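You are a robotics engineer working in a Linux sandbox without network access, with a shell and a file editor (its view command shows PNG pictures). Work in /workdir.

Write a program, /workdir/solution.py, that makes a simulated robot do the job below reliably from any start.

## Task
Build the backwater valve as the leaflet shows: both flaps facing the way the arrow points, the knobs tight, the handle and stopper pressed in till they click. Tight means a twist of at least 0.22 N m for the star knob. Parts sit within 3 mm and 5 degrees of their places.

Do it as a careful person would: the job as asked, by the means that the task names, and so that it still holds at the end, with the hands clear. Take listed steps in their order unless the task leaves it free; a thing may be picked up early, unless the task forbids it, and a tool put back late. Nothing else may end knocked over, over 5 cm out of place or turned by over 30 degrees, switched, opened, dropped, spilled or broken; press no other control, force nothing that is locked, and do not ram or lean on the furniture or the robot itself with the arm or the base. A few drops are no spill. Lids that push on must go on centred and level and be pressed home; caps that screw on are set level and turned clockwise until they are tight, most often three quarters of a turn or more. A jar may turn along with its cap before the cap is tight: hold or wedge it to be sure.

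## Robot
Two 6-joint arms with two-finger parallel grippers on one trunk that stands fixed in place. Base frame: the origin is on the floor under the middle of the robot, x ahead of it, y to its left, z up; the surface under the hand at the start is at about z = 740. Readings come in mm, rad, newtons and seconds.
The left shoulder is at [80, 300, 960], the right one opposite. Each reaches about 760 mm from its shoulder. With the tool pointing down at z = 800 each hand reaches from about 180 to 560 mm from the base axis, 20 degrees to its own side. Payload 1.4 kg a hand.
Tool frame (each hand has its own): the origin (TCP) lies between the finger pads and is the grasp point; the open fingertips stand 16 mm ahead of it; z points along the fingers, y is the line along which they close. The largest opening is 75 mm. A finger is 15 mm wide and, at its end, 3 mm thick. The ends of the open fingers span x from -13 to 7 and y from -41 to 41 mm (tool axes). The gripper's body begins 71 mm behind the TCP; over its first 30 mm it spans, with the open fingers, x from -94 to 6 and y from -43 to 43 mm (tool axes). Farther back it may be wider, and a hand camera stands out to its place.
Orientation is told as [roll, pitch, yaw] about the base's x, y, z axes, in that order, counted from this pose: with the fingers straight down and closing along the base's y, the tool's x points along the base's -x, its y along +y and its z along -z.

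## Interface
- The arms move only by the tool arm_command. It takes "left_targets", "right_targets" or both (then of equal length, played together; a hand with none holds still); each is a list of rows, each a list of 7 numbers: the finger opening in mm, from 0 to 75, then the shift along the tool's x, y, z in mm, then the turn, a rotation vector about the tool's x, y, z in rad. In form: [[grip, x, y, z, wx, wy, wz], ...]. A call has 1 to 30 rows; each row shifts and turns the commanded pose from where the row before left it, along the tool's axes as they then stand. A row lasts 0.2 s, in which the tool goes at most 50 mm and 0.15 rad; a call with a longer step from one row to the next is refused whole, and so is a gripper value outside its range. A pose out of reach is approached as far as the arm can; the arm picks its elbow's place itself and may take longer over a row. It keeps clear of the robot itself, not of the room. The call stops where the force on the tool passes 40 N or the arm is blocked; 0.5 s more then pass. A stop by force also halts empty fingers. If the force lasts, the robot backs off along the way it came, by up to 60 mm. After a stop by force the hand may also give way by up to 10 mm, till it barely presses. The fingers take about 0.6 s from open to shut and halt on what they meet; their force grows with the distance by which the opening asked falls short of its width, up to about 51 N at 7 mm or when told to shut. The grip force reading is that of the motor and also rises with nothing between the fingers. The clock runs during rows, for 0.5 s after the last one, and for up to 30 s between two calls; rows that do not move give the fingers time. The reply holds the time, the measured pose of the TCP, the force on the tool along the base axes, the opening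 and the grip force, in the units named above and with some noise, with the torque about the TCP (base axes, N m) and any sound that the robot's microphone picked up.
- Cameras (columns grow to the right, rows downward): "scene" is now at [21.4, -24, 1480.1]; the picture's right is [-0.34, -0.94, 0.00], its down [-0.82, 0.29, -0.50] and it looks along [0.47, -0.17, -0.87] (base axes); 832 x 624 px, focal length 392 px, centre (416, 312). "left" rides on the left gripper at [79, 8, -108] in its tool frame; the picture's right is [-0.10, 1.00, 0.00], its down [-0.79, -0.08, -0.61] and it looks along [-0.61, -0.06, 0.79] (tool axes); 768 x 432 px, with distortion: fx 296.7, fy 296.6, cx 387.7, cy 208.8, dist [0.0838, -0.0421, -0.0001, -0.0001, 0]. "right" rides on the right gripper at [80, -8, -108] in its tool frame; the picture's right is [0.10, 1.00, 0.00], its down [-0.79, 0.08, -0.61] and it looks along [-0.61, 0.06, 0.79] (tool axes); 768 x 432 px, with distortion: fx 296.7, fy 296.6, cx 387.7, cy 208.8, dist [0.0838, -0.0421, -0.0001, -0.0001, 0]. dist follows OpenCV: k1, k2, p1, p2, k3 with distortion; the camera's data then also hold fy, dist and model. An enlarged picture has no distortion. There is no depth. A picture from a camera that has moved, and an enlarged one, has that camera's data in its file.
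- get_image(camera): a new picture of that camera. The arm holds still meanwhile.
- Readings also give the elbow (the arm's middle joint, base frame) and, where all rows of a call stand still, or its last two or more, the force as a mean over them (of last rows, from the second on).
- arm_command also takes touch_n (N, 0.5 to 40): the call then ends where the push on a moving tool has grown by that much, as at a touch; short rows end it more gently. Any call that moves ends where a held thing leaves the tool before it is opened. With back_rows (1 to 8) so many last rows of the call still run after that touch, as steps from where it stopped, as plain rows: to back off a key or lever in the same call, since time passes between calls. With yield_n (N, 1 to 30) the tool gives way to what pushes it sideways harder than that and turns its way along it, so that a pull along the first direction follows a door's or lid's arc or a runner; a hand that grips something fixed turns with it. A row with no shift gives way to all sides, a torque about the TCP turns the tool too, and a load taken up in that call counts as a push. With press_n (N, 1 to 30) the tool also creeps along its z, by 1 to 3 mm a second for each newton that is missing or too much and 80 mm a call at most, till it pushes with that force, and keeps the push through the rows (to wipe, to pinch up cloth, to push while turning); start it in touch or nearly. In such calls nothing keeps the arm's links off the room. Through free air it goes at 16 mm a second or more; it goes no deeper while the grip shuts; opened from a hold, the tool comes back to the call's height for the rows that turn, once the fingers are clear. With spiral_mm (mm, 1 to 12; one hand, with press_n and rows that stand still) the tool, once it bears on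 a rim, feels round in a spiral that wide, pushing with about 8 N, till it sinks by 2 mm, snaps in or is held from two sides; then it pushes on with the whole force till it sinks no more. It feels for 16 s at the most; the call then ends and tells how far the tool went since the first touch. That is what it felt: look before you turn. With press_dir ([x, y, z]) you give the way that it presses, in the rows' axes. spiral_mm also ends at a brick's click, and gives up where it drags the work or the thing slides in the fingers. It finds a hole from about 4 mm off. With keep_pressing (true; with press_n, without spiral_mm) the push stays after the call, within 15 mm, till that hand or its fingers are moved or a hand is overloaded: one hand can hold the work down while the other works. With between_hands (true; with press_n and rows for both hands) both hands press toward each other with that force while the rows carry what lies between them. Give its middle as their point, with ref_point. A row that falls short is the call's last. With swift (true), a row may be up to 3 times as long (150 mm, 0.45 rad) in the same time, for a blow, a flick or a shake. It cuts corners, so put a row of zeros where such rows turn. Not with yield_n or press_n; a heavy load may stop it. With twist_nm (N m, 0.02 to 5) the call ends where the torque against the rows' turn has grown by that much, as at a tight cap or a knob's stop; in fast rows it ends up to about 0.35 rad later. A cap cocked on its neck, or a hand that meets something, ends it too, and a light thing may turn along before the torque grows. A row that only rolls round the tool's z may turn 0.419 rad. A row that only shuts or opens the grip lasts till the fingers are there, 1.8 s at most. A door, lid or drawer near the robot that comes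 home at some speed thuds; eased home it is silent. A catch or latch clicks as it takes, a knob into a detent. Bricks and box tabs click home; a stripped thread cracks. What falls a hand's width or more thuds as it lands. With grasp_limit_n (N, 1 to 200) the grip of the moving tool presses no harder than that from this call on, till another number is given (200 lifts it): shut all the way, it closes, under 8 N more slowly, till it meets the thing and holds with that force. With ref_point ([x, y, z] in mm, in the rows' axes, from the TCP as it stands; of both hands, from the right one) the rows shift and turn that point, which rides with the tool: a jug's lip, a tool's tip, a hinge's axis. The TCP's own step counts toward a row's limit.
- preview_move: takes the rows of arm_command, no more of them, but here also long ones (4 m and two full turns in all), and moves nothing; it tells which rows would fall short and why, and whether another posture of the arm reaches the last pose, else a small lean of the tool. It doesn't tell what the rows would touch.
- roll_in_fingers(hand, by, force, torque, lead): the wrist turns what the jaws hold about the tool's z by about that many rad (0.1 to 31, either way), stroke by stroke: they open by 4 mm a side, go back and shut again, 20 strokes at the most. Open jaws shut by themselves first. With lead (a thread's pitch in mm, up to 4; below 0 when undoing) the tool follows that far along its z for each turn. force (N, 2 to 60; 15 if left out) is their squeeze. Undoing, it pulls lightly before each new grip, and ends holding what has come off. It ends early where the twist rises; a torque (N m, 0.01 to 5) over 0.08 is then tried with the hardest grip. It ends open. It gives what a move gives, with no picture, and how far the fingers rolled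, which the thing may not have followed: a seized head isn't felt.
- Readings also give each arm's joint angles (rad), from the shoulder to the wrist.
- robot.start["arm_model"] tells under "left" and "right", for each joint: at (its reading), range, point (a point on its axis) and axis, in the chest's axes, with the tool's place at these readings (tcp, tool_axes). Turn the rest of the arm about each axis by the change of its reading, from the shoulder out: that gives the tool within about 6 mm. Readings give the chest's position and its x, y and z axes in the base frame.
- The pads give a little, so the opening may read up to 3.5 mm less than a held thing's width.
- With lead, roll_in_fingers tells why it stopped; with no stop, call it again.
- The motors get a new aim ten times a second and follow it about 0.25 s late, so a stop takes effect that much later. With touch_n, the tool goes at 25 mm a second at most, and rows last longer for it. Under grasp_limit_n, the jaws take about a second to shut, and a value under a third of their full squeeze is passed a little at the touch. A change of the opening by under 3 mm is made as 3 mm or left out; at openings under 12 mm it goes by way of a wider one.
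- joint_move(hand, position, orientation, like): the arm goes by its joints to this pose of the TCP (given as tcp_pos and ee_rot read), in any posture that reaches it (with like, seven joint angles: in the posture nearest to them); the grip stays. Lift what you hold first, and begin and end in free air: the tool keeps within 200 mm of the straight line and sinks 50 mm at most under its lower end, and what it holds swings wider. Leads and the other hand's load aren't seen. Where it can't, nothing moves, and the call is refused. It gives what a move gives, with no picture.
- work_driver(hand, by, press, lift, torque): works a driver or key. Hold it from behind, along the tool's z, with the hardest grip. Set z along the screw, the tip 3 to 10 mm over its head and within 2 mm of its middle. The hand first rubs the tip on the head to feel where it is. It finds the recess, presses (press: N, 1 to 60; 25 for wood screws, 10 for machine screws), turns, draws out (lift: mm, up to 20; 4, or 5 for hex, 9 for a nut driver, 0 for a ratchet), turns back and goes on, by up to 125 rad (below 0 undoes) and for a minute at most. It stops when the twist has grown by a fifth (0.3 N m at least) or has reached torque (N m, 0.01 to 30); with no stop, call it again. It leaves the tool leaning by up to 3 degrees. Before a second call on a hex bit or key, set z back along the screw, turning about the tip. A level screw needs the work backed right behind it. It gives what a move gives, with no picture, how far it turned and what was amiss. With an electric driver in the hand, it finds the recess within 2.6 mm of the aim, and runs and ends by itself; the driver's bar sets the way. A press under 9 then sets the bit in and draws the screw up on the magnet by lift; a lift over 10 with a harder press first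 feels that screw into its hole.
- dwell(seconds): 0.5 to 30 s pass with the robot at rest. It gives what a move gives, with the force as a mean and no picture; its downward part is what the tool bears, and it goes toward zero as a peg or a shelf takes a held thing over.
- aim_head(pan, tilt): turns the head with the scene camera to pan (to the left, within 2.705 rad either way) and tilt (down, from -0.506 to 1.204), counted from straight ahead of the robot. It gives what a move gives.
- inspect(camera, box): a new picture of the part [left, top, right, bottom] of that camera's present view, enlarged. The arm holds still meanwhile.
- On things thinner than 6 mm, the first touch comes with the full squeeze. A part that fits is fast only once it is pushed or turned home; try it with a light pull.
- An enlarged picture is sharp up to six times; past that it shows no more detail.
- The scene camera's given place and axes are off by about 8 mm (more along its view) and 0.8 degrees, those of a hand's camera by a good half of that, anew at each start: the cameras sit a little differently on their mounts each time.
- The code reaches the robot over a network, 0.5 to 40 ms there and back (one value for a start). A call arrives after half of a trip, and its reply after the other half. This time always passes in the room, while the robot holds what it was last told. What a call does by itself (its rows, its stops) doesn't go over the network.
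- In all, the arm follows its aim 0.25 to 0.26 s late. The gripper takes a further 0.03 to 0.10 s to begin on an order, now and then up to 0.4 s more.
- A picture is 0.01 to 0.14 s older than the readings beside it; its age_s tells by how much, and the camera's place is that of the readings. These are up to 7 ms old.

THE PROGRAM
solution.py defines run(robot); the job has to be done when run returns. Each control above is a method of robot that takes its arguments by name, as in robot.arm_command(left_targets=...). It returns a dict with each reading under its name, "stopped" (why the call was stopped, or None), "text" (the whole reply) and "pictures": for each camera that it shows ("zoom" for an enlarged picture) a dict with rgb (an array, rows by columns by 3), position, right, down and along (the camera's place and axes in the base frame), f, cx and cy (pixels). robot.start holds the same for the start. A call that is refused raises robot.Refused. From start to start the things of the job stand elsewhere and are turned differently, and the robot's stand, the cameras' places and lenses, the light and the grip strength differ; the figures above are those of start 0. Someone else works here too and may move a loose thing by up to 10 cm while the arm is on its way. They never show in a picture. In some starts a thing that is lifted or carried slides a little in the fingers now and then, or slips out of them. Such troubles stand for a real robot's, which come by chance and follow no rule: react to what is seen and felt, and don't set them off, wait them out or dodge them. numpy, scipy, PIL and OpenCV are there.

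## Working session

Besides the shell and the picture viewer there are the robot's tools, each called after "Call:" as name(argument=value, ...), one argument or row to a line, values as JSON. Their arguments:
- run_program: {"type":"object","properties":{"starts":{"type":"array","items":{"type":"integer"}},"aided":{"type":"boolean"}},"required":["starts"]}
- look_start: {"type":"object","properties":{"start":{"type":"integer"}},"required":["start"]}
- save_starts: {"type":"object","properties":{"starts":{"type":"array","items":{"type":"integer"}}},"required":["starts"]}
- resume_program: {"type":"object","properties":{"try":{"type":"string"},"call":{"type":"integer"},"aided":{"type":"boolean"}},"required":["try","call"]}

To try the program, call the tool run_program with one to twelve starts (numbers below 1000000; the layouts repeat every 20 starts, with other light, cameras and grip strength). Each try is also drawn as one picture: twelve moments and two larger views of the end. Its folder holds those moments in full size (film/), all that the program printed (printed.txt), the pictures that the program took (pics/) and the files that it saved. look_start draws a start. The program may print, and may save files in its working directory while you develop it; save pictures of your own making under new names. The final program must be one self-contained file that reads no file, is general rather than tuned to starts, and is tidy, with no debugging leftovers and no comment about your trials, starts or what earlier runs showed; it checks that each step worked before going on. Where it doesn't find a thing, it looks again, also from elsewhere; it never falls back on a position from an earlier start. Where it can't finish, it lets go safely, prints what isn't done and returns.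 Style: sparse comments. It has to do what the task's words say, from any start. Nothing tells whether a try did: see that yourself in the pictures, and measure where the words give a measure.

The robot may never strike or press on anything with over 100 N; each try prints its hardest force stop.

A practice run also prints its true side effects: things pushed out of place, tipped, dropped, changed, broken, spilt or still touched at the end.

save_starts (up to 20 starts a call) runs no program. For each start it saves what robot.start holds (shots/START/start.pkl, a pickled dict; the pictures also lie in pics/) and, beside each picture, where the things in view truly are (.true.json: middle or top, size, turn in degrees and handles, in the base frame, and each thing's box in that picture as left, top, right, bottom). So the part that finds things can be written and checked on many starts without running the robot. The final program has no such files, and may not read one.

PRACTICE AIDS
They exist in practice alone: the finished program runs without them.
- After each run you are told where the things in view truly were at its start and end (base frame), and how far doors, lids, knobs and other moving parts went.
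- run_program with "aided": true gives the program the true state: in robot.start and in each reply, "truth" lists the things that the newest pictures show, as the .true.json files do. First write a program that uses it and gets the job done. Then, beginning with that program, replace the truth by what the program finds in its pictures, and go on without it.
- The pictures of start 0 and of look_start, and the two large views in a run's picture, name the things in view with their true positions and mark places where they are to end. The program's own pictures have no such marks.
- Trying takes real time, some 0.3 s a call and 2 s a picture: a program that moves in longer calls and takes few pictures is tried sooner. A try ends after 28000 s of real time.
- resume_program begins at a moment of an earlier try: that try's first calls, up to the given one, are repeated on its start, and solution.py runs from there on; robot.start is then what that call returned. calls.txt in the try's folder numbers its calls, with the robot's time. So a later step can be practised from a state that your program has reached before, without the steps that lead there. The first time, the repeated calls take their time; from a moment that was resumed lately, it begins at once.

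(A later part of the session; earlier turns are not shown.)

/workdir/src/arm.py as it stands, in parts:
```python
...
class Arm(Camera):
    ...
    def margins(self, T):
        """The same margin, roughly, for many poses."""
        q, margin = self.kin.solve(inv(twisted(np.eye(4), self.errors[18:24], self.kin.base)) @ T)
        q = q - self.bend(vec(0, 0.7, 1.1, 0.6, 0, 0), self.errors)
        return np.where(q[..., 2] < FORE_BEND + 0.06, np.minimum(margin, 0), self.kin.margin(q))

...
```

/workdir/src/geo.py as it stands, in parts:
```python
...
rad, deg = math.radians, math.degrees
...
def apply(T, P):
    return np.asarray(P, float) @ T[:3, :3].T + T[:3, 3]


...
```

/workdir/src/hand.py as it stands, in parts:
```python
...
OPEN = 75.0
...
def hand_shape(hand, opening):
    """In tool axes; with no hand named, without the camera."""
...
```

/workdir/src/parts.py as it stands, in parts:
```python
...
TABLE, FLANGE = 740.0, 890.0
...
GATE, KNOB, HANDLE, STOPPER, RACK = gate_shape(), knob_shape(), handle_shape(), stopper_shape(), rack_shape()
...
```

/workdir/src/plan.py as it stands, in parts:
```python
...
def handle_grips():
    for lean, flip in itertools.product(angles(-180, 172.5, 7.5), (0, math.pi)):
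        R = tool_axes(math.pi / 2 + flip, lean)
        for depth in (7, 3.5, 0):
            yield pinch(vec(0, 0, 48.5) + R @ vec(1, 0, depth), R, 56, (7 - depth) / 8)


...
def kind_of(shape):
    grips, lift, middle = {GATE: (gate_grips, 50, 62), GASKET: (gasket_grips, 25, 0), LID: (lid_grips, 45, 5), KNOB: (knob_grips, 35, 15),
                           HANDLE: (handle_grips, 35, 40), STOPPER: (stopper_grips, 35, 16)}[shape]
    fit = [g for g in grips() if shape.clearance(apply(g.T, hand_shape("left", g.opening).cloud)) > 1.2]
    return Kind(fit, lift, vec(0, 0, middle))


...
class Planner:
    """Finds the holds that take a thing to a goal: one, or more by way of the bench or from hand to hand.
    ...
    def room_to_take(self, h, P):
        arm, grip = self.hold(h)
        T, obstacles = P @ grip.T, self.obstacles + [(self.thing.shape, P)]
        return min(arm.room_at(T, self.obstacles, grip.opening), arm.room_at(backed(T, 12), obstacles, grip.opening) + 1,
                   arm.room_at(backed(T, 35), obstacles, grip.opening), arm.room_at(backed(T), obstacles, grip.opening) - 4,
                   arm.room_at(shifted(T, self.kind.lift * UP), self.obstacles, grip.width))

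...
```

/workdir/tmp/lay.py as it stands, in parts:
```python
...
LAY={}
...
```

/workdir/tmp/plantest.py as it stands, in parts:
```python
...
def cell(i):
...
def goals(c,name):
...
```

```bash
cd /workdir && cat src/vis.py src/plan.py
```

```text
# ---------------------------------------------------------------- shapes

class Shape:
    """A thing as convex solids (for sight lines and clearance) and the edges that a camera can see on it."""

    def __init__(self):
        self.solids, self.corners, self.lines, self.tubes = [], [], [], []

    def hull(self, points, frame=None):
        p = np.asarray(points, float) if frame is None else apply(frame, points)
        self.solids.append(np.unique(ConvexHull(p).equations.round(6), axis=0))
        self.corners.append(p)
        return self

    def solid(self, outline, z0, z1, frame=None):
        return self.hull([(x, y, z) for x, y in outline for z in (z0, z1)], frame)

    def path(self, points, frame=None, closed=False):
        p = np.asarray(points, float) if frame is None else apply(frame, points)
        self.lines += list(zip(p, np.roll(p, -1, 0)))[:len(p) - (not closed)]
        return self

    def loop(self, outline, z, frame=None):
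        return self.path(np.c_[outline, np.full(len(outline), z)], frame, True)

    def box(self, x0, x1, y0, y1, z0, z1, edges=True):
        o = rectangle(x0, x1, y0, y1)
        if edges:
            self.loop(o, z0).loop(o, z1)
            for x, y in o:
                self.path([(x, y, z0), (x, y, z1)])
        return self.solid(o, z0, z1)

    def ring(self, x, y, r, z, frame=None):
        return self.loop(circle(x, y, r * 1.002, 40), z, frame)

    def drum(self, x, y, r, z0, z1, frame=None, rings=(0, 1), sides=True):
        for k in rings:
            self.ring(x, y, r, (z0, z1)[k], frame)
        if sides:
            ends = np.array([(x, y, z0), (x, y, z1)], float)
            self.tubes.append((*(ends if frame is None else apply(frame, ends)), r))
        return self.solid(circle(x, y, r, 12), z0, z1, frame)

    def add(self, other, T=np.eye(4), edges=True):
        self.solids += [s @ inv(T) for s in other.solids]
        self.corners += [apply(T, p) for p in other.corners]
        if edges:
            self.lines += [(apply(T, a), apply(T, b)) for a, b in other.lines]
            self.tubes += [(apply(T, a), apply(T, b), r) for a, b, r in other.tubes]
        return self

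    def planes(self):
        return np.concatenate(self.solids), np.cumsum([0] + [len(s) for s in self.solids[:-1]])

    def cloud(self):
        """Points about a centimetre apart all over the surface."""
        points = list(self.corners)
        for p in self.corners:
            for tri in p[ConvexHull(p).simplices]:
                n = int(np.linalg.norm(tri - np.roll(tri, 1, 0), axis=1).max() / 6) + 1
                points.append(np.array([(i, j, n - i - j) for i in range(n + 1) for j in range(n + 1 - i)]) @ tri / n)
        points, corners = np.concatenate(points), sum(map(len, self.corners))
        points = points[np.union1d(np.unique(np.floor(points / 12), axis=0, return_index=True)[1], range(corners))]
        return points[self.distance(points) > -1]

    def bounds(self):
        p = np.concatenate(self.corners)
        return p.min(0), p.max(0)

    def distance(self, P):
        planes, first = self.planes
        return np.maximum.reduceat(P @ planes[:, :3].T + planes[:, 3], first, axis=1).min(1)

    def clearance(self, P, radius=0.0, within=60.0):
        low, high = self.bounds
        near = np.maximum(low - P, P - high).max(1) < within + radius
        return min(within, (self.distance(P[near]) - (radius * np.ones(len(P)))[near]).min()) if near.any() else within

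    def hides(self, P, eye, grow=-0.4):
        hidden = np.zeros(len(P), bool)
        if not self.solids:
            return hidden
        low, high = self.bounds
        rays = P - eye
        near = (np.linalg.norm(np.cross(rays, (low + high) / 2 - eye), axis=1)
                < (np.linalg.norm(high - low) / 2 + 8) * np.linalg.norm(rays, axis=1))
        if near.any():
            planes, first = self.planes
            a = P[near] @ planes[:, :3].T + (planes[:, 3] - grow)
            slope = planes[:, :3] @ eye + (planes[:, 3] - grow) - a
            slope[np.abs(slope) < 1e-9] = 1e-9
            t = -a / slope
            enter = np.maximum.reduceat(np.where(slope < 0, t, 0.0), first, axis=1)
            leave = np.minimum.reduceat(np.where(slope > 0, t, 1.0), first, axis=1)
            hidden[near] = (np.maximum(enter, 0) < np.minimum(leave, 1)).any(1)
        return hidden

    def segments(self, eye):
        lines = list(self.lines)
        for a, b, r in self.tubes:
            axis = unit(b - a)
            v = eye - a - axis * ((eye - a) @ axis)
            c = r / np.linalg.norm(v)
            if c < 1:
                for s in (-1, 1):
                    o = r * (c * unit(v) + s * math.sqrt(1 - c * c) * np.cross(axis, unit(v)))
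                    lines.append((a + o, b + o))
        return np.array(lines)

    def samples(self, eye, step):
        """Points and directions along the edges seen from eye, step apart in angle."""
        L = self.segments(eye)
        D = L[:, 1] - L[:, 0]
        ray = L.mean(1) - eye
        total = np.r_[0, np.cumsum(np.linalg.norm(np.cross(D, ray), axis=1) / (ray * ray).sum(1) + 1e-9)]
        at = np.arange(step / 2, total[-1], max(step, total[-1] / 2500))
        k = np.searchsorted(total, at) - 1
        P = L[k, 0] + D[k] * ((at - total[k]) / (total[k + 1] - total[k]))[:, None]
        seen = ~self.hides(P, eye)
        return P[seen], (D / np.linalg.norm(D, axis=1)[:, None])[k][seen]


def rectangle(x0, x1, y0, y1):
    return np.array([(x0, y0), (x1, y0), (x1, y1), (x0, y1)], float)


def circle(x, y, r, n):
    a = np.arange(n) * 2 * math.pi / n
    return np.c_[x + r * np.cos(a), y + r * np.sin(a)]


# ---------------------------------------------------------------- pictures and edge fitting

def camera_pose(picture):
    u, _, vt = np.linalg.svd(np.c_[picture["right"], picture["down"], picture["along"]])
    return pose(picture["position"], u @ vt)


class View:
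    """A picture without distortion, the camera's pose, and what stands in the way."""

    def __init__(self, picture, T=None):
        self.T = camera_pose(picture) if T is None else T
        self.f, self.c = float(picture["f"]), vec(picture["cx"], picture["cy"]) - 0.5
        self.rgb = np.ascontiguousarray(picture["rgb"])
        self.size = vec(*self.rgb.shape[1::-1])
        if picture.get("dist") is not None:
            K = np.array([[self.f, 0, self.c[0]], [0, picture["fy"], self.c[1]], [0, 0, 1]])
            self.rgb = cv2.undistort(self.rgb, K, np.array(picture["dist"], float), None, K * [[1], [1], [1]])
            self.free = cv2.undistort(np.full(self.rgb.shape[:2], 255, np.uint8), K, np.array(picture["dist"], float)) > 250
        else:
            self.free = np.ones(self.rgb.shape[:2], bool)
        tone = np.log(cv2.GaussianBlur(self.rgb.astype(np.float32), (0, 0), 0.8) + 25.0)
        self.tone = (tone @ np.array([[0.5, 0.9, 0.5], [0.5, -0.9, 0.5], [0.3, 0, -1.0]])).astype(np.float32)
        self.blocks = {}

    def without(self, *names):
        view = copy.copy(self)
        view.blocks = {name: block for name, block in self.blocks.items() if name not in names}
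        return view

    def project(self, P):
        Q = apply(inv(self.T), P)
        return self.c + self.f * Q[..., :2] / np.maximum(Q[..., 2:], 1e-3)

    def ray(self, uv):
        uv = np.asarray(uv, float)
        return np.concatenate([(uv - self.c) / self.f, np.ones(uv.shape[:-1] + (1,))], -1) @ self.T[:3, :3].T

    def on_plane(self, uv, z):
        d = self.ray(uv)
        return self.T[:3, 3] + d * (z - self.T[2, 3]) / d[..., 2:]

    def inside(self, uv, border=3):
        return ((uv > border) & (uv < self.size - 1 - border)).all(-1)

    def sees(self, P):
        uv = self.project(P)
        ok = self.inside(uv) & (apply(inv(self.T), P)[:, 2] > 15)
        ok[ok] = self.free[uv[ok, 1].astype(int), uv[ok, 0].astype(int)]
        for shape, T, grow in self.blocks.values():
            ok[ok] = ~shape.hides(apply(inv(T), P[ok]), apply(inv(T), self.T[:3, 3]), grow)
        return ok

    def edges_of(self, shape, T, spacing=5.0):
        P, D = shape.samples(apply(inv(T), self.T[:3, 3]), spacing / self.f)
        W = apply(T, P)
        ok = self.sees(W)
        P, W, D = P[ok], W[ok], D[ok] @ T[:3, :3].T
        uv = self.project(W)
        along = self.project(W + 0.1 * D) - uv
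        along /= np.linalg.norm(along, axis=1)[:, None] + 1e-12
        return P, uv, along[:, ::-1] * (1, -1)

    def pick(self, image, uv):
        m = uv.astype(np.float32)
        return cv2.remap(image, m[..., 0], m[..., 1], cv2.INTER_LINEAR, borderMode=cv2.BORDER_REPLICATE)

    def contrast(self, uv, normal, reach):
        """Colour change across each edge point, at whole pixel offsets from -reach to reach."""
        line = uv[:, None] + normal[:, None] * np.arange(-reach - 1, reach + 2)[None, :, None]
        side = (normal[:, ::-1] * (1, -1))[:, None]
        tone = sum(self.pick(self.tone, line + side * s) for s in (-1.5, 0, 1.5)) / 3
        return np.linalg.norm(tone[:, 2:] - tone[:, :-2], axis=2)


def strength(g):
    return g * g / (g * g + 0.1 ** 2)


def jacobian(view, W, normal, centre):
    R = view.T[:3, :3]
    Q = (W - view.T[:3, 3]) @ R
    g = (np.c_[normal, -(normal * Q[:, :2]).sum(1) / Q[:, 2]] * (view.f / Q[:, 2:])) @ R.T
    return np.c_[g, np.cross(W - centre, g)]


class Fit:
    def __init__(self, T, support=0.0, count=0, info=np.zeros((6, 6)), centre=np.zeros(3)):
        self.T, self.support, self.count, self.info, self.centre = T, support, count, info, centre

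    def spread(self):
        """Covariance (mm, rad) of the pose about its centre."""
        return np.linalg.inv(self.info + np.diag([1e-4] * 3 + [1.0] * 3))


def fit_edges(shape, T, views, loose, reach=12, centre=None, prior=None, spacing=5.0):
    """Moves the shape till its edges lie on those in the views; loose is how far it may be off from the prior."""
    centre = T[:3, 3].copy() if centre is None else centre
    prior = T if prior is None else prior
    loose = np.asarray(loose, float)
    stiff = np.diag(1 / np.maximum(loose, 1e-5) ** 2) if loose.ndim == 1 else loose
    anchor = apply(inv(T), centre)
    for width in [r for r in (40, 28, 18, 12, 8, 5, 3) if r <= reach] + [3]:
        found = []
        for view in views:
            P, uv, normal = view.edges_of(shape, T, spacing)
            if len(P):
                g = view.contrast(uv, normal, width + 1)
                a, b, c = g[:, :-2], g[:, 1:-1], g[:, 2:]
                score = np.where((b >= a) & (b > c), strength(b) * np.sqrt(b / (g.max(1, keepdims=True) + 1e-6)), 0)
                at = np.arange(-width, width + 1) + np.clip(0.5 * (a - c) / np.minimum(a - 2 * b + c, -1e-6), -0.5, 0.5)
                found.append((view, P, normal, (uv * normal).sum(1)[:, None] + at, score))
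        if sum(len(f[1]) for f in found) < 12:
            return Fit(T)
        for sigma in width * vec(0.7, 0.5, 0.35, 0.25):
            centre = apply(T, anchor)
            info, pull, good = np.zeros((6, 6)), np.zeros(6), []
            for view, P, normal, at, score in found:
                W = apply(T, P)
                off = at - (view.project(W) * normal).sum(1)[:, None]
                like = score * np.exp(-0.5 * (off / sigma) ** 2)
                w = like / (like.sum(1, keepdims=True) + 0.1) / (4 * sigma * sigma)
                J = jacobian(view, W, normal, centre)
                info += J.T @ (J * w.sum(1)[:, None])
                pull += J.T @ (w * off).sum(1)
                good.append((score * np.exp(-0.5 * (off / 1.5) ** 2)).max(1))
            T = twisted(T, np.linalg.solve(info + stiff, pull + stiff @ twist_between(T, prior, centre)), centre)
    good = np.concatenate(good)
    return Fit(T, float(good.mean()), len(good), info, centre)


def slide_search(shape, T, view, reach, keep=3):
    """Shifts across the picture, of up to reach pixels, that put the shape's edges on the picture's."""
    _, uv, normal = view.edges_of(shape, T, 5.0)
    if len(uv) < 12:
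        return []
    pick = np.linspace(0, len(uv) - 1, min(len(uv), 300)).astype(int)
    uv, normal = uv[pick], normal[pick]
    blur = max(1.0, float(reach) / 16)
    tone = cv2.GaussianBlur(view.tone, (0, 0), blur) * (2 * blur)
    gx, gy = (cv2.Sobel(tone, cv2.CV_32F, k, 1 - k, ksize=3) / 8 for k in (1, 0))
    steps = np.arange(-reach, reach + 0.1, blur)
    grid = np.stack(np.meshgrid(steps, steps), -1).reshape(-1, 2)
    at = uv[:, None] + grid
    x, y, n = view.pick(gx, at), view.pick(gy, at), normal[:, None, None].astype(np.float32)
    across = np.linalg.norm(x * n[..., 0] + y * n[..., 1], axis=2)
    along = np.linalg.norm(x * n[..., 1] - y * n[..., 0], axis=2)
    score = (strength(np.maximum(across - 2 * along, 0)) * view.inside(at, 0)).mean(0).reshape(len(steps), -1)
    peaks = np.flatnonzero(score == ndimage.maximum_filter(score, 5))
    return [(float(score.flat[k]), grid[k]) for k in sorted(peaks, key=lambda k: -score.flat[k])[:keep]]


def slid(view, point, pixels, level):
    uv = view.project(point) + pixels
    if level:
        return view.on_plane(uv, point[2]) - point
    return view.T[:3, 3] + unit(view.ray(uv)) * np.linalg.norm(point - view.T[:3, 3]) - point


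def find_edges(shape, T, views, loose, reach, level=False, centre=None, keep=3, spacing=5.0):
    """fit_edges from the best shifts across the first view; with level the shape slides at its height."""
    view, best = views[0], Fit(T)
    middle = apply(T, sum(shape.bounds) / 2)
    anchor = apply(inv(T), middle if centre is None else centre)
    for _, d in slide_search(shape, T, view, reach, keep):
        S = shifted(T, slid(view, middle, d, level))
        fit = fit_edges(shape, S, views, loose, 12, apply(S, anchor), T, spacing)
        if fit.support > best.support:
            best = fit
    return best


# ---------------------------------------------------------------- grips and how to chain them

Grip = collections.namedtuple("Grip", "T width opening cost")
Kind = collections.namedtuple("Kind", "grips lift middle")
BACK_OFF, EXTRA_LEG = 70.0, 2.0


def pinch(tip, R, width, cost=0.0, spare=14.0):
    """The grip that has the fingertips at this point of a thing."""
    return Grip(pose(vec(*tip) - 14 * R[:, 2], R), width, min(OPEN, width + spare), cost)


def tip_drop(lean):
    return 2 * math.cos(lean) + 6.5 * abs(math.sin(lean))


def angles(first, last, step):
    return np.radians(np.arange(first, last + 0.1, step))


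def gate_grips():
    for yaw, lean in itertools.product((0, math.pi), angles(-90, 90, 7.5)):
        for depth, cost in ((7, 0.0), (1, 0.5))[:1 + (abs(lean) > 1)]:
            tip = rz(yaw) @ vec(depth * math.sin(lean), 0, 118.5 + tip_drop(lean))
            yield pinch(tip, tool_axes(yaw, lean), 44, cost)
    for yaw, lean in itertools.product((-math.pi / 2, math.pi / 2), angles(-60, 75, 15)):
        yield pinch(rz(yaw) @ vec(10 * math.sin(lean), 0, 111.5 + tip_drop(lean)), tool_axes(yaw, lean), 14)
    for y, z, off, flip in itertools.product((-41, 41), (22, 97), angles(-45, 45, 7.5), (0, math.pi)):
        inward = math.atan2(-math.copysign(1, y), math.copysign(1, z - 60))
        yield pinch((0, y, z), tool_axes(math.pi / 2, inward + off) @ rz(flip), 6, 0.4, 20)


def gasket_grips():
    for lean, flip, side in itertools.product(angles(0, 45, 7.5), (0, math.pi), (-1, 1)):
        z = tip_drop(lean) - 5.5
        for y in (-40, -20, 0, 20, 40):
            yield pinch((96 * side, y, z), tool_axes(math.pi / 2 + flip, lean), 28, (y / 50) ** 2, 12)
        for x in (-30, 0, 30):
            yield pinch((x, 77 * side, z), tool_axes(flip, lean), 26, (x / 50) ** 2, 12)


def lid_grips():
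    for lean, flip, y in itertools.product(angles(-15, 52.5, 7.5), (0, math.pi), (-20, 0)):
        tip = vec(BAR, 0, 12 + tip_drop(lean)) + rz(flip) @ vec(0, y + 14 * math.sin(lean), 0)
        yield pinch(tip, tool_axes(math.pi / 2 + flip, lean), 14, abs(y) / 30, 20)
    for lean, yaw in itertools.product(angles(0, 45, 15), angles(0, 345, 15)):
        yield pinch((TEST, 0, 10.5 + tip_drop(lean)), tool_axes(yaw, lean), 36, 3.0)


def knob_grips():
    for lean, k in itertools.product(angles(-15, 52.5, 7.5), range(10)):
        yaw = math.pi / 2 + k * FIFTH / 2
        yield pinch(rz(yaw) @ vec(4 * math.sin(lean) - 4 * math.cos(lean), 0, 6 + tip_drop(lean)), tool_axes(yaw, lean), 36)


def handle_grips():
    for lean, flip in itertools.product(angles(-180, 172.5, 7.5), (0, math.pi)):
        R = tool_axes(math.pi / 2 + flip, lean)
        for depth in (7, 3.5, 0):
            yield pinch(vec(0, 0, 48.5) + R @ vec(1, 0, depth), R, 56, (7 - depth) / 8)


def stopper_grips():
    for lean, yaw in itertools.product(angles(-15, 52.5, 7.5), angles(0, 345, 15)):
        yield pinch((0, 0, 16.5 + tip_drop(lean)), tool_axes(yaw, lean), 26, spare=18)


@functools.lru_cache(None)
def kind_of(shape):
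    grips, lift, middle = {GATE: (gate_grips, 50, 62), GASKET: (gasket_grips, 25, 0), LID: (lid_grips, 45, 5), KNOB: (knob_grips, 35, 15),
                           HANDLE: (handle_grips, 35, 40), STOPPER: (stopper_grips, 35, 16)}[shape]
    fit = [g for g in grips() if shape.clearance(apply(g.T, hand_shape("left", g.opening).cloud)) > 1.2]
    return Kind(fit, lift, vec(0, 0, middle))


def backed(T, by=BACK_OFF, up=1.0):
    """Tool poses drawn back along the fingers, and up."""
    way = up * UP - T[..., :3, 2]
    return shifted(T, way * by / np.linalg.norm(way, axis=-1, keepdims=True))


def strain(margin):
    return np.where(margin > 0.035, 1.5 * np.clip(1 - margin / 0.35, 0, 1) ** 3, np.inf)


class Planner:
    """Finds the holds that take a thing to a goal: one, or more by way of the bench or from hand to hand.

    A hold is a number that stands for an arm and a grip. A goal is a cost and the poses that the thing passes through."""

    def __init__(self, cell, thing, goals):
        self.cell, self.thing, self.goals, self.kind = cell, thing, goals, kind_of(thing.shape)
        self.holder = next((arm for arm in cell.arms if arm.held is thing), None)
        self.grips = list(self.kind.grips)
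        if self.holder:
            self.grips.append(self.holder.hold._replace(T=inv(self.holder.grasp)))
        self.G = np.array([g.T for g in self.grips])
        self.obstacles = cell.obstacles(without=[thing])
        self.cost = np.tile([g.cost for g in self.grips], 2)
        self.put = np.array([cost + self.strains(np.array(poses)).max(0) for cost, poses in goals])
        self.places = [thing.T]
        self.rest = self.resting(self.places)
        self.swap, self.checked = None, {}

    def hold(self, h):
        return self.cell.arms[h // len(self.grips)], self.grips[h % len(self.grips)]

    def strains(self, poses, change=lambda T: T):
        parts = [change(poses[k:k + 200, None] @ self.G) for k in range(0, len(poses), 200)]
        return np.hstack([np.concatenate([strain(arm.margins(T)) for T in parts]) for arm in self.cell.arms])

    def resting(self, places):
        poses = np.array(places)
        corners = np.concatenate(hand_shape("left", OPEN).corners)
        lowest = np.array([(poses[:, 2] @ G @ np.c_[corners, np.ones(len(corners))].T).min(1) for G in self.G]).T
        cost = np.maximum.reduce([self.strains(poses), self.strains(poses, backed) / 2,
                                  self.strains(poses, lambda T: shifted(T, self.kind.lift * UP)) / 2])
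        return np.where(np.tile(lowest, 2) > TABLE + 2, cost, np.inf)

    def add_bench(self):
        self.places += self.cell.free_places(self.thing)
        self.rest = np.r_[self.rest[:1], self.resting(self.places)[1:]]

    def add_air(self):
        rng, n = np.random.default_rng(1), len(self.grips)
        self.air = np.array([pose(p - R @ self.kind.middle, R) for p, R in
                             zip(self.cell.free_air(5000), Rotation.random(5000, rng).as_matrix())])
        pull = np.cross(self.kind.middle - self.G[:, :3, 3], self.air[:, None, 2, :3])
        twist = np.abs((pull * self.G[:, :3, 1]).sum(2)) / 60
        self.aloft = np.maximum(self.strains(self.air), self.strains(self.air, lambda T: backed(T, 60, 0))) + np.tile(twist ** 2, 2)
        like = np.exp(-8 * self.aloft)
        pairs = -np.log(like[:, :n].T @ like[:, n:] + 1e-300) / 8
        self.swap = np.full((2 * n, 2 * n), np.inf)
        self.swap[:n, n:] = np.where(pairs < 20, np.maximum(pairs, 0), np.inf)
        self.swap[n:, :n] = self.swap[:n, n:].T

    # ---- checks, made only for the steps that a chain would use

    def room_to_take(self, h, P):
        arm, grip = self.hold(h)
        T, obstacles = P @ grip.T, self.obstacles + [(self.thing.shape, P)]
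        return min(arm.room_at(T, self.obstacles, grip.opening), arm.room_at(backed(T, 12), obstacles, grip.opening) + 1,
                   arm.room_at(backed(T, 35), obstacles, grip.opening), arm.room_at(backed(T), obstacles, grip.opening) - 4,
                   arm.room_at(shifted(T, self.kind.lift * UP), self.obstacles, grip.width))

    def room_to_put(self, h, k):
        arm, grip = self.hold(h)
        poses = self.goals[k][1]
        return min(min(arm.room_at(P @ grip.T, self.obstacles, grip.width + 8) for P in poses),
                   arm.room_at(backed(poses[-1] @ grip.T, 40), self.obstacles, grip.width + 8))

    def room_between(self, a, b):
        (giver, g), (taker, t) = self.hold(a), self.hold(b)
        pairs = [(g.T, g.width, backed(t.T, d, 0), t.opening) for d in (0, 30)]
        pairs += [(backed(g.T, d, 0), g.width + 8, t.T, t.width) for d in (0, 30)]
        room = 60.0
        for A, wide_a, B, wide_b in pairs:
            if room > 4:
                room = min(room, giver.shape(wide_a).clearance(apply(inv(A) @ B, taker.shape(wide_b).cloud), within=15))
        return min(room, *(self.thing.shape.clearance(apply(backed(x.T, d, 0), taker.shape(x.opening).cloud)) + 3
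                           for x in (g, t) for d in (15, 35))) if room > 4 else room

    def meeting(self, a, b):
        (giver, g), (taker, t) = self.hold(a), self.hold(b)
        cost = self.aloft[:, a] + self.aloft[:, b]
        for k in np.argsort(cost)[:12]:
            P = self.air[k]
            load = apply(inv(g.T), self.thing.shape.cloud)
            if np.isfinite(cost[k]) and giver.room_at(P @ g.T, self.obstacles, g.opening, load) > 30:
                links = giver.bodies(giver.joints_for(P @ g.T)[0])[1:]
                if min(taker.room_at(backed(P @ t.T, d, 0), self.obstacles + links, t.opening) for d in (0, 60)) > 20:
                    return P

    def passes(self, step):
        """Checks a step; one that fails is struck out, and one with little room costs more."""
        if step not in self.checked:
            what, h, k = step
            table, at = {"place": (self.rest, (k, h)), "put": (self.put, (k, h)), "pass": (self.swap, (h, k))}[what]
            room = (self.room_to_take(h, self.places[k]) if what == "place" else
                    self.room_to_put(h, k) if what == "put" else self.room_between(h, k) - 2)
            self.checked[step] = self.meeting(h, k) if what == "pass" and room > 2 else room
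            extra = np.inf if room <= 2 or self.checked[step] is None else max(0.0, 0.1 * (5 - room))
            table[at] += extra
            return extra == 0
        return True

    # ---- search

    def chain(self):
        direct = self.put.min(0)
        value, by_bench, by_air = self.cost + direct, np.full(len(direct), np.inf), np.full(len(direct), np.inf)
        for _ in range(3 if len(self.places) > 1 or self.swap is not None else 0):
            if len(self.places) > 1:
                onward = (self.rest[1:] + value).min(1)
                by_bench = (self.rest[1:] + onward[:, None]).min(0) + EXTRA_LEG
            if self.swap is not None:
                by_air = (self.swap + value).min(1) + 1.5 * EXTRA_LEG
            value = self.cost + np.minimum.reduce([direct, by_bench, by_air])
        if self.holder:
            h = (self.cell.arms.index(self.holder) + 1) * len(self.grips) - 1
            total, steps = value[h], []
        else:
            h = int(np.argmin(self.rest[0] + value))
            total, steps = self.rest[0, h] + value[h], [("place", h, 0)]
        while np.isfinite(total) and len(steps) < 12:
            way = np.argmin([direct[h], by_bench[h], by_air[h]])
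            if way == 0:
                return total, steps + [("put", h, int(np.argmin(self.put[:, h])))]
            if way == 1:
                k = 1 + int(np.argmin(self.rest[1:, h] + onward))
                after = int(np.argmin(self.rest[k] + value))
                steps += [("place", h, k), ("place", after, k)]
            else:
                after = int(np.argmin(self.swap[h] + value))
                steps.append(("pass", h, after))
            h = after
        return np.inf, None

    def best(self):
        for _ in range(2500):
            total, steps = self.chain()
            if steps is None or all([self.passes(step) for step in steps]):
                return total, steps
        return np.inf, None

    def solve(self):
        """Steps: ("take", arm, grip), ("lay", pose), ("pass", pose, arm, grip) and at last ("put", goal's poses)."""
        total, steps = self.best()
        for widen, bound in ((self.add_bench, 1.5 * EXTRA_LEG), (self.add_air, 4 * EXTRA_LEG)):
            if total > bound:
                widen()
                total, steps = self.best()
        if steps is None:
            raise Trouble(f"no way found to bring the {self.thing.name} to its place")
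        self.total, holding, plan = total, bool(self.holder), []
        for step in steps:
            what, h, k = step
            if what == "place":
                plan.append(("lay", self.places[k]) if holding else ("take", *self.hold(h)))
                holding = not holding
            else:
                plan.append(("put", self.goals[k][1]) if what == "put" else ("pass", self.checked[step], *self.hold(k)))
        return plan
```

```bash
cd /workdir && cat src/act.py src/dev.py tmp/plantest.py tmp/e3.py tmp/lay.py
```

```text
# ---------------------------------------------------------------- handling things

def backed(T, by):
    """A tool pose drawn back and up."""
    return shifted(T, unit(UP - T[:3, 2]) * by)


def posterior(fit, loose):
    return np.linalg.inv(fit.info / 4 + np.diag(1 / np.asarray(loose, float) ** 2))


class Hands(Bench):
    def locate(self, arm, thing):
        view = arm.look(apply(thing.T, np.concatenate(thing.shape.corners)), 12).without(thing.name)
        reach = 14 * view.f / np.linalg.norm(thing.T[:3, 3] - view.T[:3, 3])
        fit = find_edges(thing.shape, thing.T, [view], [8, 8, 1.5, 0.004, 0.004, 0.1], reach)
        self.last = view
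        return fit

    def gauge(self, arm, points, margin, loose=(2, 2, 2, 0.05, 0.05, 0.05)):
        thing, tool = arm.held, arm.place()
        centre = points.mean(0)
        view = arm.look(points, margin)
        slop = [1.5, 1.5, 1.5, 0.005, 0.005, 0.005]
        base = fit_edges(BODY, self.body.T, [view.without("body")], slop, 18, centre)
        own = fit_edges(thing.shape, thing.T, [view.without(thing.name)], loose, 28, centre)
        T = self.body.T @ inv(base.T) @ own.T
        spread = posterior(base, slop) + posterior(own, loose)
        top = self.head.look(points, margin).without(thing.name)
        fit = fit_edges(thing.shape, T, [top], np.linalg.inv(spread) * 4, 5, centre, spacing=3)
        self.last = (view, base, own, top, fit, T)
        thing.T = fit.T
        arm.grasp = inv(tool) @ fit.T


# ================================================================ DEV ONLY
import pickle, os, time, traceback
np.set_printoptions(precision=2, suppress=True, linewidth=190)
SAVED = {}
def truth_things(reply):
    out = {}
    t = reply.get("truth") or []
    if isinstance(t, dict): t = t.get("things", [])
    for e in t: out.setdefault(e["name"], []).append(e)
    return out
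def body_from_block(b):
    y = rad(b['yaw']); return pose(vec(*b['centre'][:2], 890) + rz(y + math.pi / 2) @ vec(155, 250, 0), rz(y))
def keep(tag, view, **kw):
    k = len(SAVED); SAVED[k] = tag
    v = copy.copy(view); v.tone = None; v.blocks = {}
    pickle.dump(dict(tag=tag, rgb=view.rgb, T=view.T, f=view.f, c=view.c, **kw), open(f"v{k:03d}_{tag}.pkl", "wb"))
def overlay(name, view, items, sp=4):
    im = view.rgb.copy()
    for k, (s, T) in enumerate(items):
        _, uv, _ = view.edges_of(s, T, sp)
        for u, v in uv: im[int(round(v)), int(round(u))] = [(0, 255, 0), (0, 255, 255), (255, 0, 255)][k % 3]
    cv2.imwrite(f"{name}.jpg", im[..., ::-1], [cv2.IMWRITE_JPEG_QUALITY, 93])
def fmt(x): return np.r_[x[:3], np.degrees(x[3:])]
def dev_setup(robot, hands=("left", "right")):
    c = Bench(robot); TR = truth_things(robot.start)
    for a in c.arms: a.glide(shifted(a.place(), vec(-40, 0, 130)), 200)
    for a in c.arms: a.retire()
    Bt = body_from_block(TR['lever block'][0]); c.anchor(Bt); c.W = W = c.body.T @ inv(Bt)
    def P(t, z): return W @ pose((*t['centre'][:2], z), rz(rad(t['yaw'])))
    for n, m, s, z in (('steel flap gate', 'steel gate', GATE, 750), ('black flap gate', 'black gate', GATE, 750), ('backwater valve lid', 'lid', LID, 740), ('lid gasket', 'gasket', GASKET, 756),
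                    ('lever block', 'block', BLOCK, 740), ('gate rack', 'rack', RACK, 740), ('gasket rest', 'rest', REST, 740), ('test stopper', 'stopper', STOPPER, 740)):
        c.things[m] = Thing(m, s, P(TR[n][0], z))
    for k, t in enumerate(TR['star knob']): c.things[f'knob {k}'] = Thing(f'knob {k}', KNOB, P(t, 740))
    t = TR['locking handle'][0]; R = rz(rad(t['yaw'])) @ rx(rad(t['tilt']))
    c.things['handle'] = Thing('handle', HANDLE, W @ pose(vec(*t['centre']) - R @ vec(0, 0, 29), R))
    for a in c.arms:
        if a.name in hands: c.calibrate(a); a.retire()
    return c
def dev_save(c):
    pickle.dump(dict(things={n: t.T for n, t in c.things.items()}, W=getattr(c, 'W', None), fix=c.head.fix, given=c.head.given, angles=c.head.angles,
        arms=[dict(errors=a.errors, mount=a.mount, mount_prior=a.mount_prior, mount_sizes=a.mount_sizes, sightings=a.sightings, grip=a.grip, aim=a.aim, grasp=a.grasp) for a in c.arms]), open('state.pkl', 'wb'))
def say(arm, tag, reply=None):
    print(tag, 'at', arm.place()[:3, 3], 'lag', arm.read[:3, 3] - arm.aim[:3, 3], 'open', arm.opening, 'F', arm.force, 'Tq', arm.torque, '' if reply is None else reply)
def rel(c, name, reply):
    out = []
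    for t in truth_things(reply).get(name, []):
        p = apply(inv(c.body.T) @ c.W, vec(*t['centre']))
        if abs(p[0]) < 130 and abs(p[1]) < 110: out.append((p, t['yaw'], t['tilt']))
    return out
import os,sys;os.environ['MODS']='geo vis parts hand arm cal plan'
exec(open('/workdir/dv.py').read());exec(open('/workdir/tmp/lay.py').read().replace('from geo import *',''))
class R: start=pickle.load(open('/workdir/shots/2/start.pkl','rb'))
class C(Bench):
    def free_places(s,thing):
        if thing.shape is GATE: return []
        out=[];obs=s.obstacles(without=[thing]);rng=np.random.default_rng(0)
        for _ in range(4000):
            p=apply(s.body.T,(rng.uniform(-600,560),rng.uniform(-350,200),0));P=turned(thing.T,rz(rng.uniform(0,6.283)),thing.T[:3,3]);P[:2,3]=p[:2];P[2,3]-=16*(thing.shape is GASKET)
            if min(np.linalg.norm(p[:2]-a.kin.base[:2]) for a in s.arms)>620: continue
            pts=apply(P,thing.shape.cloud);l=apply(inv(s.body.T),pts)
            if l[:,1].min()>-360 and l[:,1].max()<220 and min(sh.clearance(apply(inv(T),pts)) for sh,T in obs)>18: out.append(P)
            if len(out)>=500: break
        return out
    def free_air(s,n): return np.random.default_rng(0).uniform((300,-200,980),(520,200,1150),(n,3))
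def cell(i):
    c=C(R);L=LAY[i];c.body=c.things['body']=Thing('body',BODY,L['body'])
    for n,m,s,z in (('steel flap gate','steel gate',GATE,750),('black flap gate','black gate',GATE,750),('backwater valve lid','lid',LID,740),('lid gasket','gasket',GASKET,756),('lever block','block',BLOCK,740),('test stopper','stopper',STOPPER,740)):
        if n in L: c.things[m]=Thing(m,s,P(L[n][0],z))
    for g in ('steel gate','black gate'): c.things[g].T=c.things[g].T@pose((-4,0,0))
    c.things['rest']=Thing('rest',REST,shifted(c.things['gasket'].T,-16*UP));c.things['rack']=Thing('rack',RACK,c.things['steel gate'].T@pose((-35,0,-10)))
    for k,t in enumerate(L['star knob']): c.things[f'knob {k}']=Thing(f'knob {k}',KNOB,P(t,740))
    t=L['locking handle'][0];Rr=rz(rad(t['yaw']))@rx(rad(t['tilt']));c.things['handle']=Thing('handle',HANDLE,pose(vec(*t['centre'])-Rr@vec(0,0,29),Rr))
    return c
def desc(p):
    def g(a,x):
        z=x.T[:3,2];return f"{a.name[0].upper()}w{x.width}({np.round(apply(x.T,(0,0,14))).astype(int).tolist()} {deg(math.acos(-z[2])):.0f})".replace(', ',',')
    o=[]
    for s in p:
        o.append(g(s[1],s[2]) if s[0]=='take' else f"lay{np.round(s[1][:2,3])}" if s[0]=='lay' else f"PASS t{deg(tilt_of(s[1])):.0f} "+g(s[2],s[3]) if s[0]=='pass' else 'put%.0f'%(s[1][-1][2,3]-890))
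    return ' '.join(o)
def goals(c,name):
    B=c.body.T;at=lambda x,y,z,a=0:B@pose((x,y,z),rz(a))
    if 'gate' in name:
        x=SLOTS[name[0]=='b'];return [((z+130)/40,[at(x,0,12),at(x,0,-50),at(x,0,z)]) for z in (-130,-120,-110,-100,-90)]
    if name=='gasket': return [(0,[at(0,0,35,a),at(0,0,8.5,a)]) for a in (0,math.pi)]
    if name=='lid': return [(0,[at(0,0,35),at(0,0,3)])]
    if name=='handle': return [(0,[at(LOCK,0,33,a),at(LOCK,0,-8,a)]) for a in (0,math.pi)]
    if name=='stopper': return [(0,[at(TEST,0,35,a),at(TEST,0,11.5,a)]) for a in angles(0,345,15)]
    x,y=STUDS[int(name[-1])];return [(0,[at(x,y,35,a),at(x,y,15,a),at(x,y,15,a-.6)]) for a in angles(0,350,10)]
if __name__=='__main__':
  only=sys.argv[2].split(',') if len(sys.argv)>2 else None
  for i in (map(int,sys.argv[1].split(',')) if sys.argv[1]!='all' else LAY):
    c=cell(i);print('--',i)
    for n in ['steel gate','black gate','gasket','lid']+[f'knob {k}' for k in range(4)]+['handle','stopper']:
        if n not in c.things: continue
        G=goals(c,n);t0=time.time()
        if not only or any(o in n for o in only):
            try: pl=Planner(c,c.things[n],G);p=pl.solve();print(f'  {n:10} {pl.total:.1f} {time.time()-t0:.1f}s',desc(p))
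            except Trouble as e: print(f'  {n:10} FAIL {time.time()-t0:.1f}s pick',np.isfinite(pl.rest[0]).sum(),'put',np.isfinite(pl.put.min(0)).sum())
        c.things[n].T=G[0][1][-1]
        if n=='gasket': c.things[n].T=c.body.T
Bench = Hands
def run(robot):
    c = dev_setup(robot, ("right",)); a = c.arms[1]; dev_save(c)
    k = min((t for t in c.things.values() if t.shape is KNOB), key=lambda t: t.T[1, 3])
    yaw = wrap(0.3 - yaw_of(k.T) + math.pi / 2, FIFTH / 2); G = pose((0, 0, 21), tool_axes(0.3 - yaw - yaw_of(k.T), 0))
    a.travel(backed(k.T @ G, 75)); a.fingers(54)
    f = c.locate(a, k); print('locate', f.support, fmt(twist_between(k.T, f.T, k.T[:3, 3]))); overlay('loc', c.last, [(KNOB, f.T)]); k.T = f.T
    a.glide(backed(k.T @ G, 25)); say(a, 'pre'); a.settle(backed(k.T @ G, 25)); say(a, 'settled')
    say(a, 'down', a.glide(k.T @ G, touch_n=10)); a.settle(k.T @ G); print(fmt(twist_between(k.T @ G, a.place(), k.T[:3, 3])))
    a.fingers(0); say(a, 'shut'); a.held = k; a.grasp = inv(a.place()) @ k.T
    a.glide(shifted(a.place(), 50 * UP)); say(a, 'lifted')
    stud = apply(c.body.T, (97, -77, 20))
    goal = pose(stud + 5 * UP, rz(yaw_of(k.T) - 0.6))
    a.travel(shifted(goal, 30 * UP) @ inv(a.grasp)); a.glide(goal @ inv(a.grasp))
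    for i in range(3):
        a.settle(goal @ inv(a.grasp), 0.3)
        c.gauge(a, np.array([stud - 20 * UP, stud + 30 * UP]), 30); view, base, own, top, fit, T = c.last
        print('gauge', base.support, base.count, fmt(twist_between(c.body.T, base.T, stud)), own.support, fit.support, fit.count, '\n   hand', fmt(twist_between(goal, T, stud)), 'both', fmt(twist_between(goal, k.T, stud)))
        overlay(f'g{i}', view.without('body', k.name), [(BODY, base.T), (KNOB, own.T)]); overlay(f'h{i}', top, [(KNOB, fit.T)])
    a.settle(goal @ inv(a.grasp), 0.3); say(a, 'over')
    say(a, 'touch', a.glide(shifted(a.place(), -20 * UP), 10, touch_n=6)); print('knob z', k.T[2, 3] - FLANGE)
    r = c.call('get_image', camera='right'); print(rel(c, 'star knob', r))
    for i in range(4):
        r = c.call('roll_in_fingers', hand='right', by=6.28, lead=1.25); print(r['text'].split('time_s')[0][:300], r['stopped']); say(a, 'rolled')
        r = c.call('get_image', camera='right'); print(rel(c, 'star knob', r))
import sys,json,pickle,os; sys.path.insert(0,'/workdir/src')
from geo import *
np.set_printoptions(precision=1,suppress=True,linewidth=170)
LAY={}
for i in range(20):
    if not os.path.exists(f'/workdir/shots/{i}'): continue
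    seen={}
    for c in ['scene','left','right']:
        for t in json.load(open(f'/workdir/shots/{i}/pics/000_{c}.true.json'))['things']:
            seen[(t['name'],tuple(t['centre']))]=t
    L={}
    for t in seen.values(): L.setdefault(t['name'],[]).append(t)
    b=L['lever block'][0];y=rad(b['yaw'])
    p=vec(*b['centre'][:2],890)+rz(y+math.pi/2)@vec(155,250,0)
    L['body']=pose(p,rz(y));LAY[i]=L
st=pickle.load(open('/workdir/shots/0/start.pkl','rb'))
K={h:Kinematics(st,h) for h in ('left','right')}
def P(t,z): return pose((*t['centre'][:2],z),rz(rad(t['yaw'])))
def mg(h,Ts): return min(K[h].solve(T)[1] for T in Ts)
```

View /workdir/start0/pics/000_scene.png

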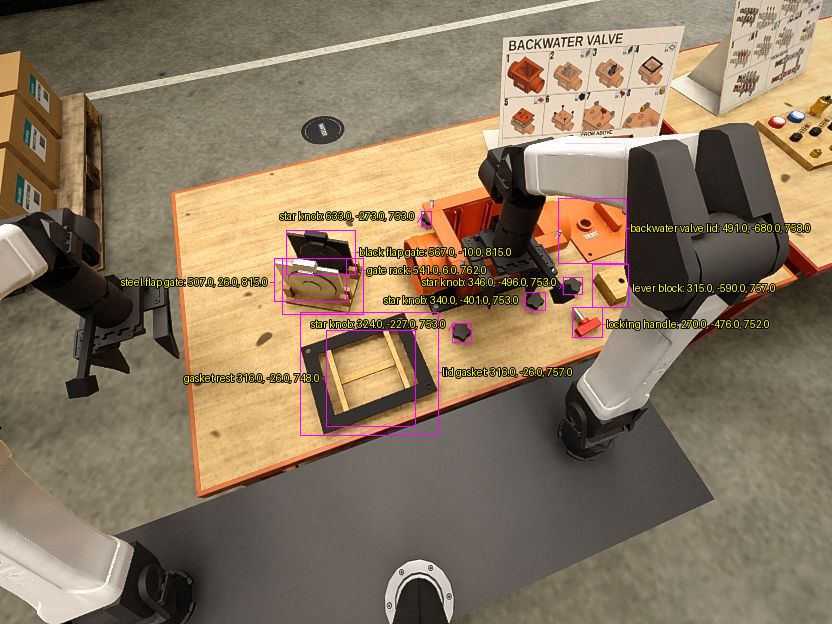

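```bash
cd /workdir && cat > tmp/h1.py <<'E'
exec(open('/workdir/tmp/plantest.py').read().split("if __name__")[0])
c=cell(2);t=c.things['handle'];print(t.T, apply(t.T,np.concatenate(HANDLE.corners))[:,2].min(), apply(t.T,(0,0,48.5)), LAY[2]['locking handle'][0])
k=kind_of(HANDLE);print(len(k.grips),len(list(handle_grips())))
pl=Planner(c,t,goals(c,'handle'))
corners = np.concatenate(hand_shape("left", OPEN).corners)
for i,g in enumerate(k.grips):
    T=t.T@g.T;low=apply(T,corners)[:,2].min()-TABLE
    if low>-3: print(i,g.cost,'lean',round(deg(math.acos(-T[2,2]))),'rel',round(deg(math.acos(-g.T[2,2]))),'low %.1f'%low,[float(np.round(a.margins(T),2)) for a in c.arms],[round(float(pl.room_to_take(i+j*len(k.grips),t.T)),1) for j in (0,1)], pl.put[:,i+len(k.grips)])
E
python3 tmp/h1.py | head -70
```

```text
[[  -0.1   -0.1   -1.   509.6]
 [  -1.     0.     0.1 -223.5]
 [   0.     1.    -0.1  756. ]
 [   0.     0.     0.     1. ]] 739.7153202342421 [ 461.8 -219.3  749.3] {'name': 'locking handle', 'centre': [481.0, -221.0, 752.0], 'size': [56.0, 22.0, 58.0], 'yaw': -95.0, 'tilt': 98, 'foot_top_z': [737.0, 767.0], 'box': [425, 161, 486, 220]}
288 288
36 0.0 lean 37 rel 135 low -0.3 [-2.59, -0.53] [-104.0, -104.0] [inf inf]
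37 0.4375 lean 37 rel 135 low 2.5 [-2.61, -0.55] [-104.0, -104.0] [inf inf]
38 0.875 lean 37 rel 135 low 5.3 [-2.62, -0.57] [-104.0, -104.0] [inf inf]
42 0.0 lean 30 rel 128 low -0.5 [-2.39, -0.28] [-104.0, -104.0] [inf inf]
43 0.4375 lean 30 rel 128 low 2.5 [-2.4, -0.3] [-104.0, -104.0] [inf inf]
44 0.875 lean 30 rel 128 low 5.6 [-2.41, -0.32] [-104.0, -104.0] [inf inf]
48 0.0 lean 22 rel 120 low -0.6 [-2.17, -0.02] [-104.0, -104.0] [inf inf]
49 0.4375 lean 22 rel 120 low 2.7 [-2.18, -0.03] [-104.0, -104.0] [inf inf]
50 0.875 lean 22 rel 120 low 5.9 [-2.19, -0.05] [-104.0, -104.0] [inf inf]
54 0.0 lean 15 rel 112 low -0.4 [-1.95, 0.25] [-104.0, -104.0] [inf inf]
55 0.4375 lean 15 rel 112 low 3.0 [-1.96, 0.23] [-104.0, -104.0] [inf inf]
56 0.875 lean 15 rel 112 low 6.3 [-1.96, 0.22] [-104.0, -104.0] [inf inf]
60 0.0 lean 7 rel 105 low -0.1 [-1.72, 0.5] [-104.0, -38.8] [inf inf]
61 0.4375 lean 7 rel 105 low 3.3 [-1.73, 0.49] [-104.0, -38.8] [inf inf]
62 0.875 lean 7 rel 105 low 6.8 [-1.73, 0.48] [-104.0, -38.8] [inf inf]
66 0.0 lean 0 rel 98 low 0.2 [-1.5, 0.73] [-104.0, -39.5] [inf inf]
67 0.4375 lean 0 rel 98 low 3.7 [-1.5, 0.72] [-104.0, -39.4] [inf inf]
68 0.875 lean 0 rel 98 low 7.2 [-1.5, 0.71] [-104.0, -38.3] [inf inf]
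72 0.0 lean 8 rel 90 low -0.7 [-1.27, 0.94] [-104.0, -28.4] [inf inf]
73 0.4375 lean 8 rel 90 low 2.8 [-1.27, 0.93] [-104.0, -25.6] [inf inf]
74 0.875 lean 8 rel 90 low 6.3 [-1.27, 0.93] [-104.0, -22.8] [inf inf]
78 0.0 lean 16 rel 82 low -1.4 [-1.05, 1.16] [-104.0, -13.5] [inf inf]
79 0.4375 lean 16 rel 82 low 2.0 [-1.04, 1.15] [-104.0, -10.4] [inf inf]
80 0.875 lean 16 rel 82 low 5.4 [-1.04, 1.14] [-104.0, -7.4] [inf inf]
84 0.0 lean 23 rel 75 low -1.9 [-0.83, 1.09] [-104.0, -4.0] [inf inf]
85 0.4375 lean 23 rel 75 low 1.3 [-0.82, 1.09] [-104.0, -2.3] [inf inf]
86 0.875 lean 23 rel 75 low 4.5 [-0.82, 1.08] [-104.0, -0.2] [inf inf]
90 0.0 lean 30 rel 68 low -2.3 [-0.62, 0.94] [-104.0, -3.8] [inf inf]
91 0.4375 lean 30 rel 68 low 0.7 [-0.61, 0.93] [-104.0, -3.7] [inf inf]
92 0.875 lean 30 rel 68 low 3.8 [-0.6, 0.93] [-104.0, -1.8] [inf inf]
96 0.0 lean 38 rel 60 low -2.4 [-0.42, 0.8] [-104.0, -3.7] [inf inf]
97 0.4375 lean 38 rel 60 low 0.3 [-0.41, 0.8] [-104.0, -3.5] [inf inf]
98 0.875 lean 38 rel 60 low 3.1 [-0.4, 0.79] [-104.0, -3.3] [inf inf]
102 0.0 lean 45 rel 52 low -2.4 [-0.23, 0.68] [-104.0, -3.5] [inf inf]
103 0.4375 lean 45 rel 52 low 0.1 [-0.22, 0.67] [-104.0, -3.3] [inf inf]
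104 0.875 lean 45 rel 52 low 2.5 [-0.2, 0.66] [-104.0, -3.1] [inf inf]
108 0.0 lean 53 rel 45 low -2.1 [-0.05, 0.58] [-100.0, -6.0] [inf inf]
109 0.4375 lean 53 rel 45 low -0.0 [-0.04, 0.57] [-100.0, -3.9] [inf inf]
110 0.875 lean 53 rel 45 low 2.1 [-0.03, 0.56] [-100.0, -2.9] [inf inf]
195 0.0 lean 38 rel 60 low -0.4 [-0.07, -0.74] [-104.0, -104.0] [inf  0.]
196 0.4375 lean 38 rel 60 low 2.4 [-0.06, -0.73] [-104.0, -104.0] [inf  0.]
197 0.875 lean 38 rel 60 low 5.1 [-0.05, -0.73] [-104.0, -104.0] [inf  0.]
201 0.0 lean 30 rel 68 low -0.5 [-0.2, -0.73] [-104.0, -104.0] [inf  0.]
202 0.4375 lean 30 rel 68 low 2.5 [-0.19, -0.72] [-104.0, -104.0] [inf  0.]
203 0.875 lean 30 rel 68 low 5.5 [-0.18, -0.72] [-104.0, -104.0] [inf  0.]
207 0.0 lean 23 rel 75 low -0.6 [-0.35, -0.73] [-104.0, -104.0] [inf  0.]
208 0.4375 lean 23 rel 75 low 2.7 [-0.35, -0.72] [-104.0, -104.0] [inf  0.]
209 0.875 lean 23 rel 75 low 5.9 [-0.34, -0.72] [-104.0, -104.0] [inf  0.]
213 0.0 lean 16 rel 82 low -0.5 [-0.52, -0.73] [-104.0, -104.0] [inf  0.]
214 0.4375 lean 16 rel 82 low 2.9 [-0.52, -0.73] [-104.0, -104.0] [inf  0.]
215 0.875 lean 16 rel 82 low 6.3 [-0.52, -0.73] [-104.0, -104.0] [inf  0.]
219 0.0 lean 8 rel 90 low -0.2 [-0.71, -0.75] [-104.0, -104.0] [inf  0.]
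220 0.4375 lean 8 rel 90 low 3.3 [-0.71, -0.74] [-104.0, -104.0] [inf  0.]
221 0.875 lean 8 rel 90 low 6.7 [-0.71, -0.74] [-104.0, -104.0] [inf  0.]
225 0.0 lean 0 rel 98 low 0.3 [-0.92, -0.76] [-104.0, -104.0] [inf 0.7]
226 0.4375 lean 0 rel 98 low 3.8 [-0.92, -0.76] [-104.0, -104.0] [inf 0.8]
227 0.875 lean 0 rel 98 low 7.3 [-0.92, -0.76] [-104.0, -104.0] [inf 0.8]
231 0.0 lean 7 rel 105 low -0.6 [-1.13, -0.78] [-104.0, -104.0] [inf inf]
232 0.4375 lean 7 rel 105 low 2.9 [-1.14, -0.78] [-104.0, -104.0] [inf inf]
233 0.875 lean 7 rel 105 low 6.4 [-1.14, -0.78] [-104.0, -104.0] [inf inf]
237 0.0 lean 15 rel 112 low -1.3 [-1.36, -0.81] [-104.0, -104.0] [inf inf]
238 0.4375 lean 15 rel 112 low 2.1 [-1.36, -0.81] [-104.0, -104.0] [inf inf]
239 0.875 lean 15 rel 112 low 5.5 [-1.37, -0.81] [-104.0, -104.0] [inf inf]
243 0.0 lean 22 rel 120 low -1.9 [-1.59, -0.83] [-104.0, -104.0] [inf inf]
244 0.4375 lean 22 rel 120 low 1.4 [-1.6, -0.83] [-104.0, -104.0] [inf inf]
```

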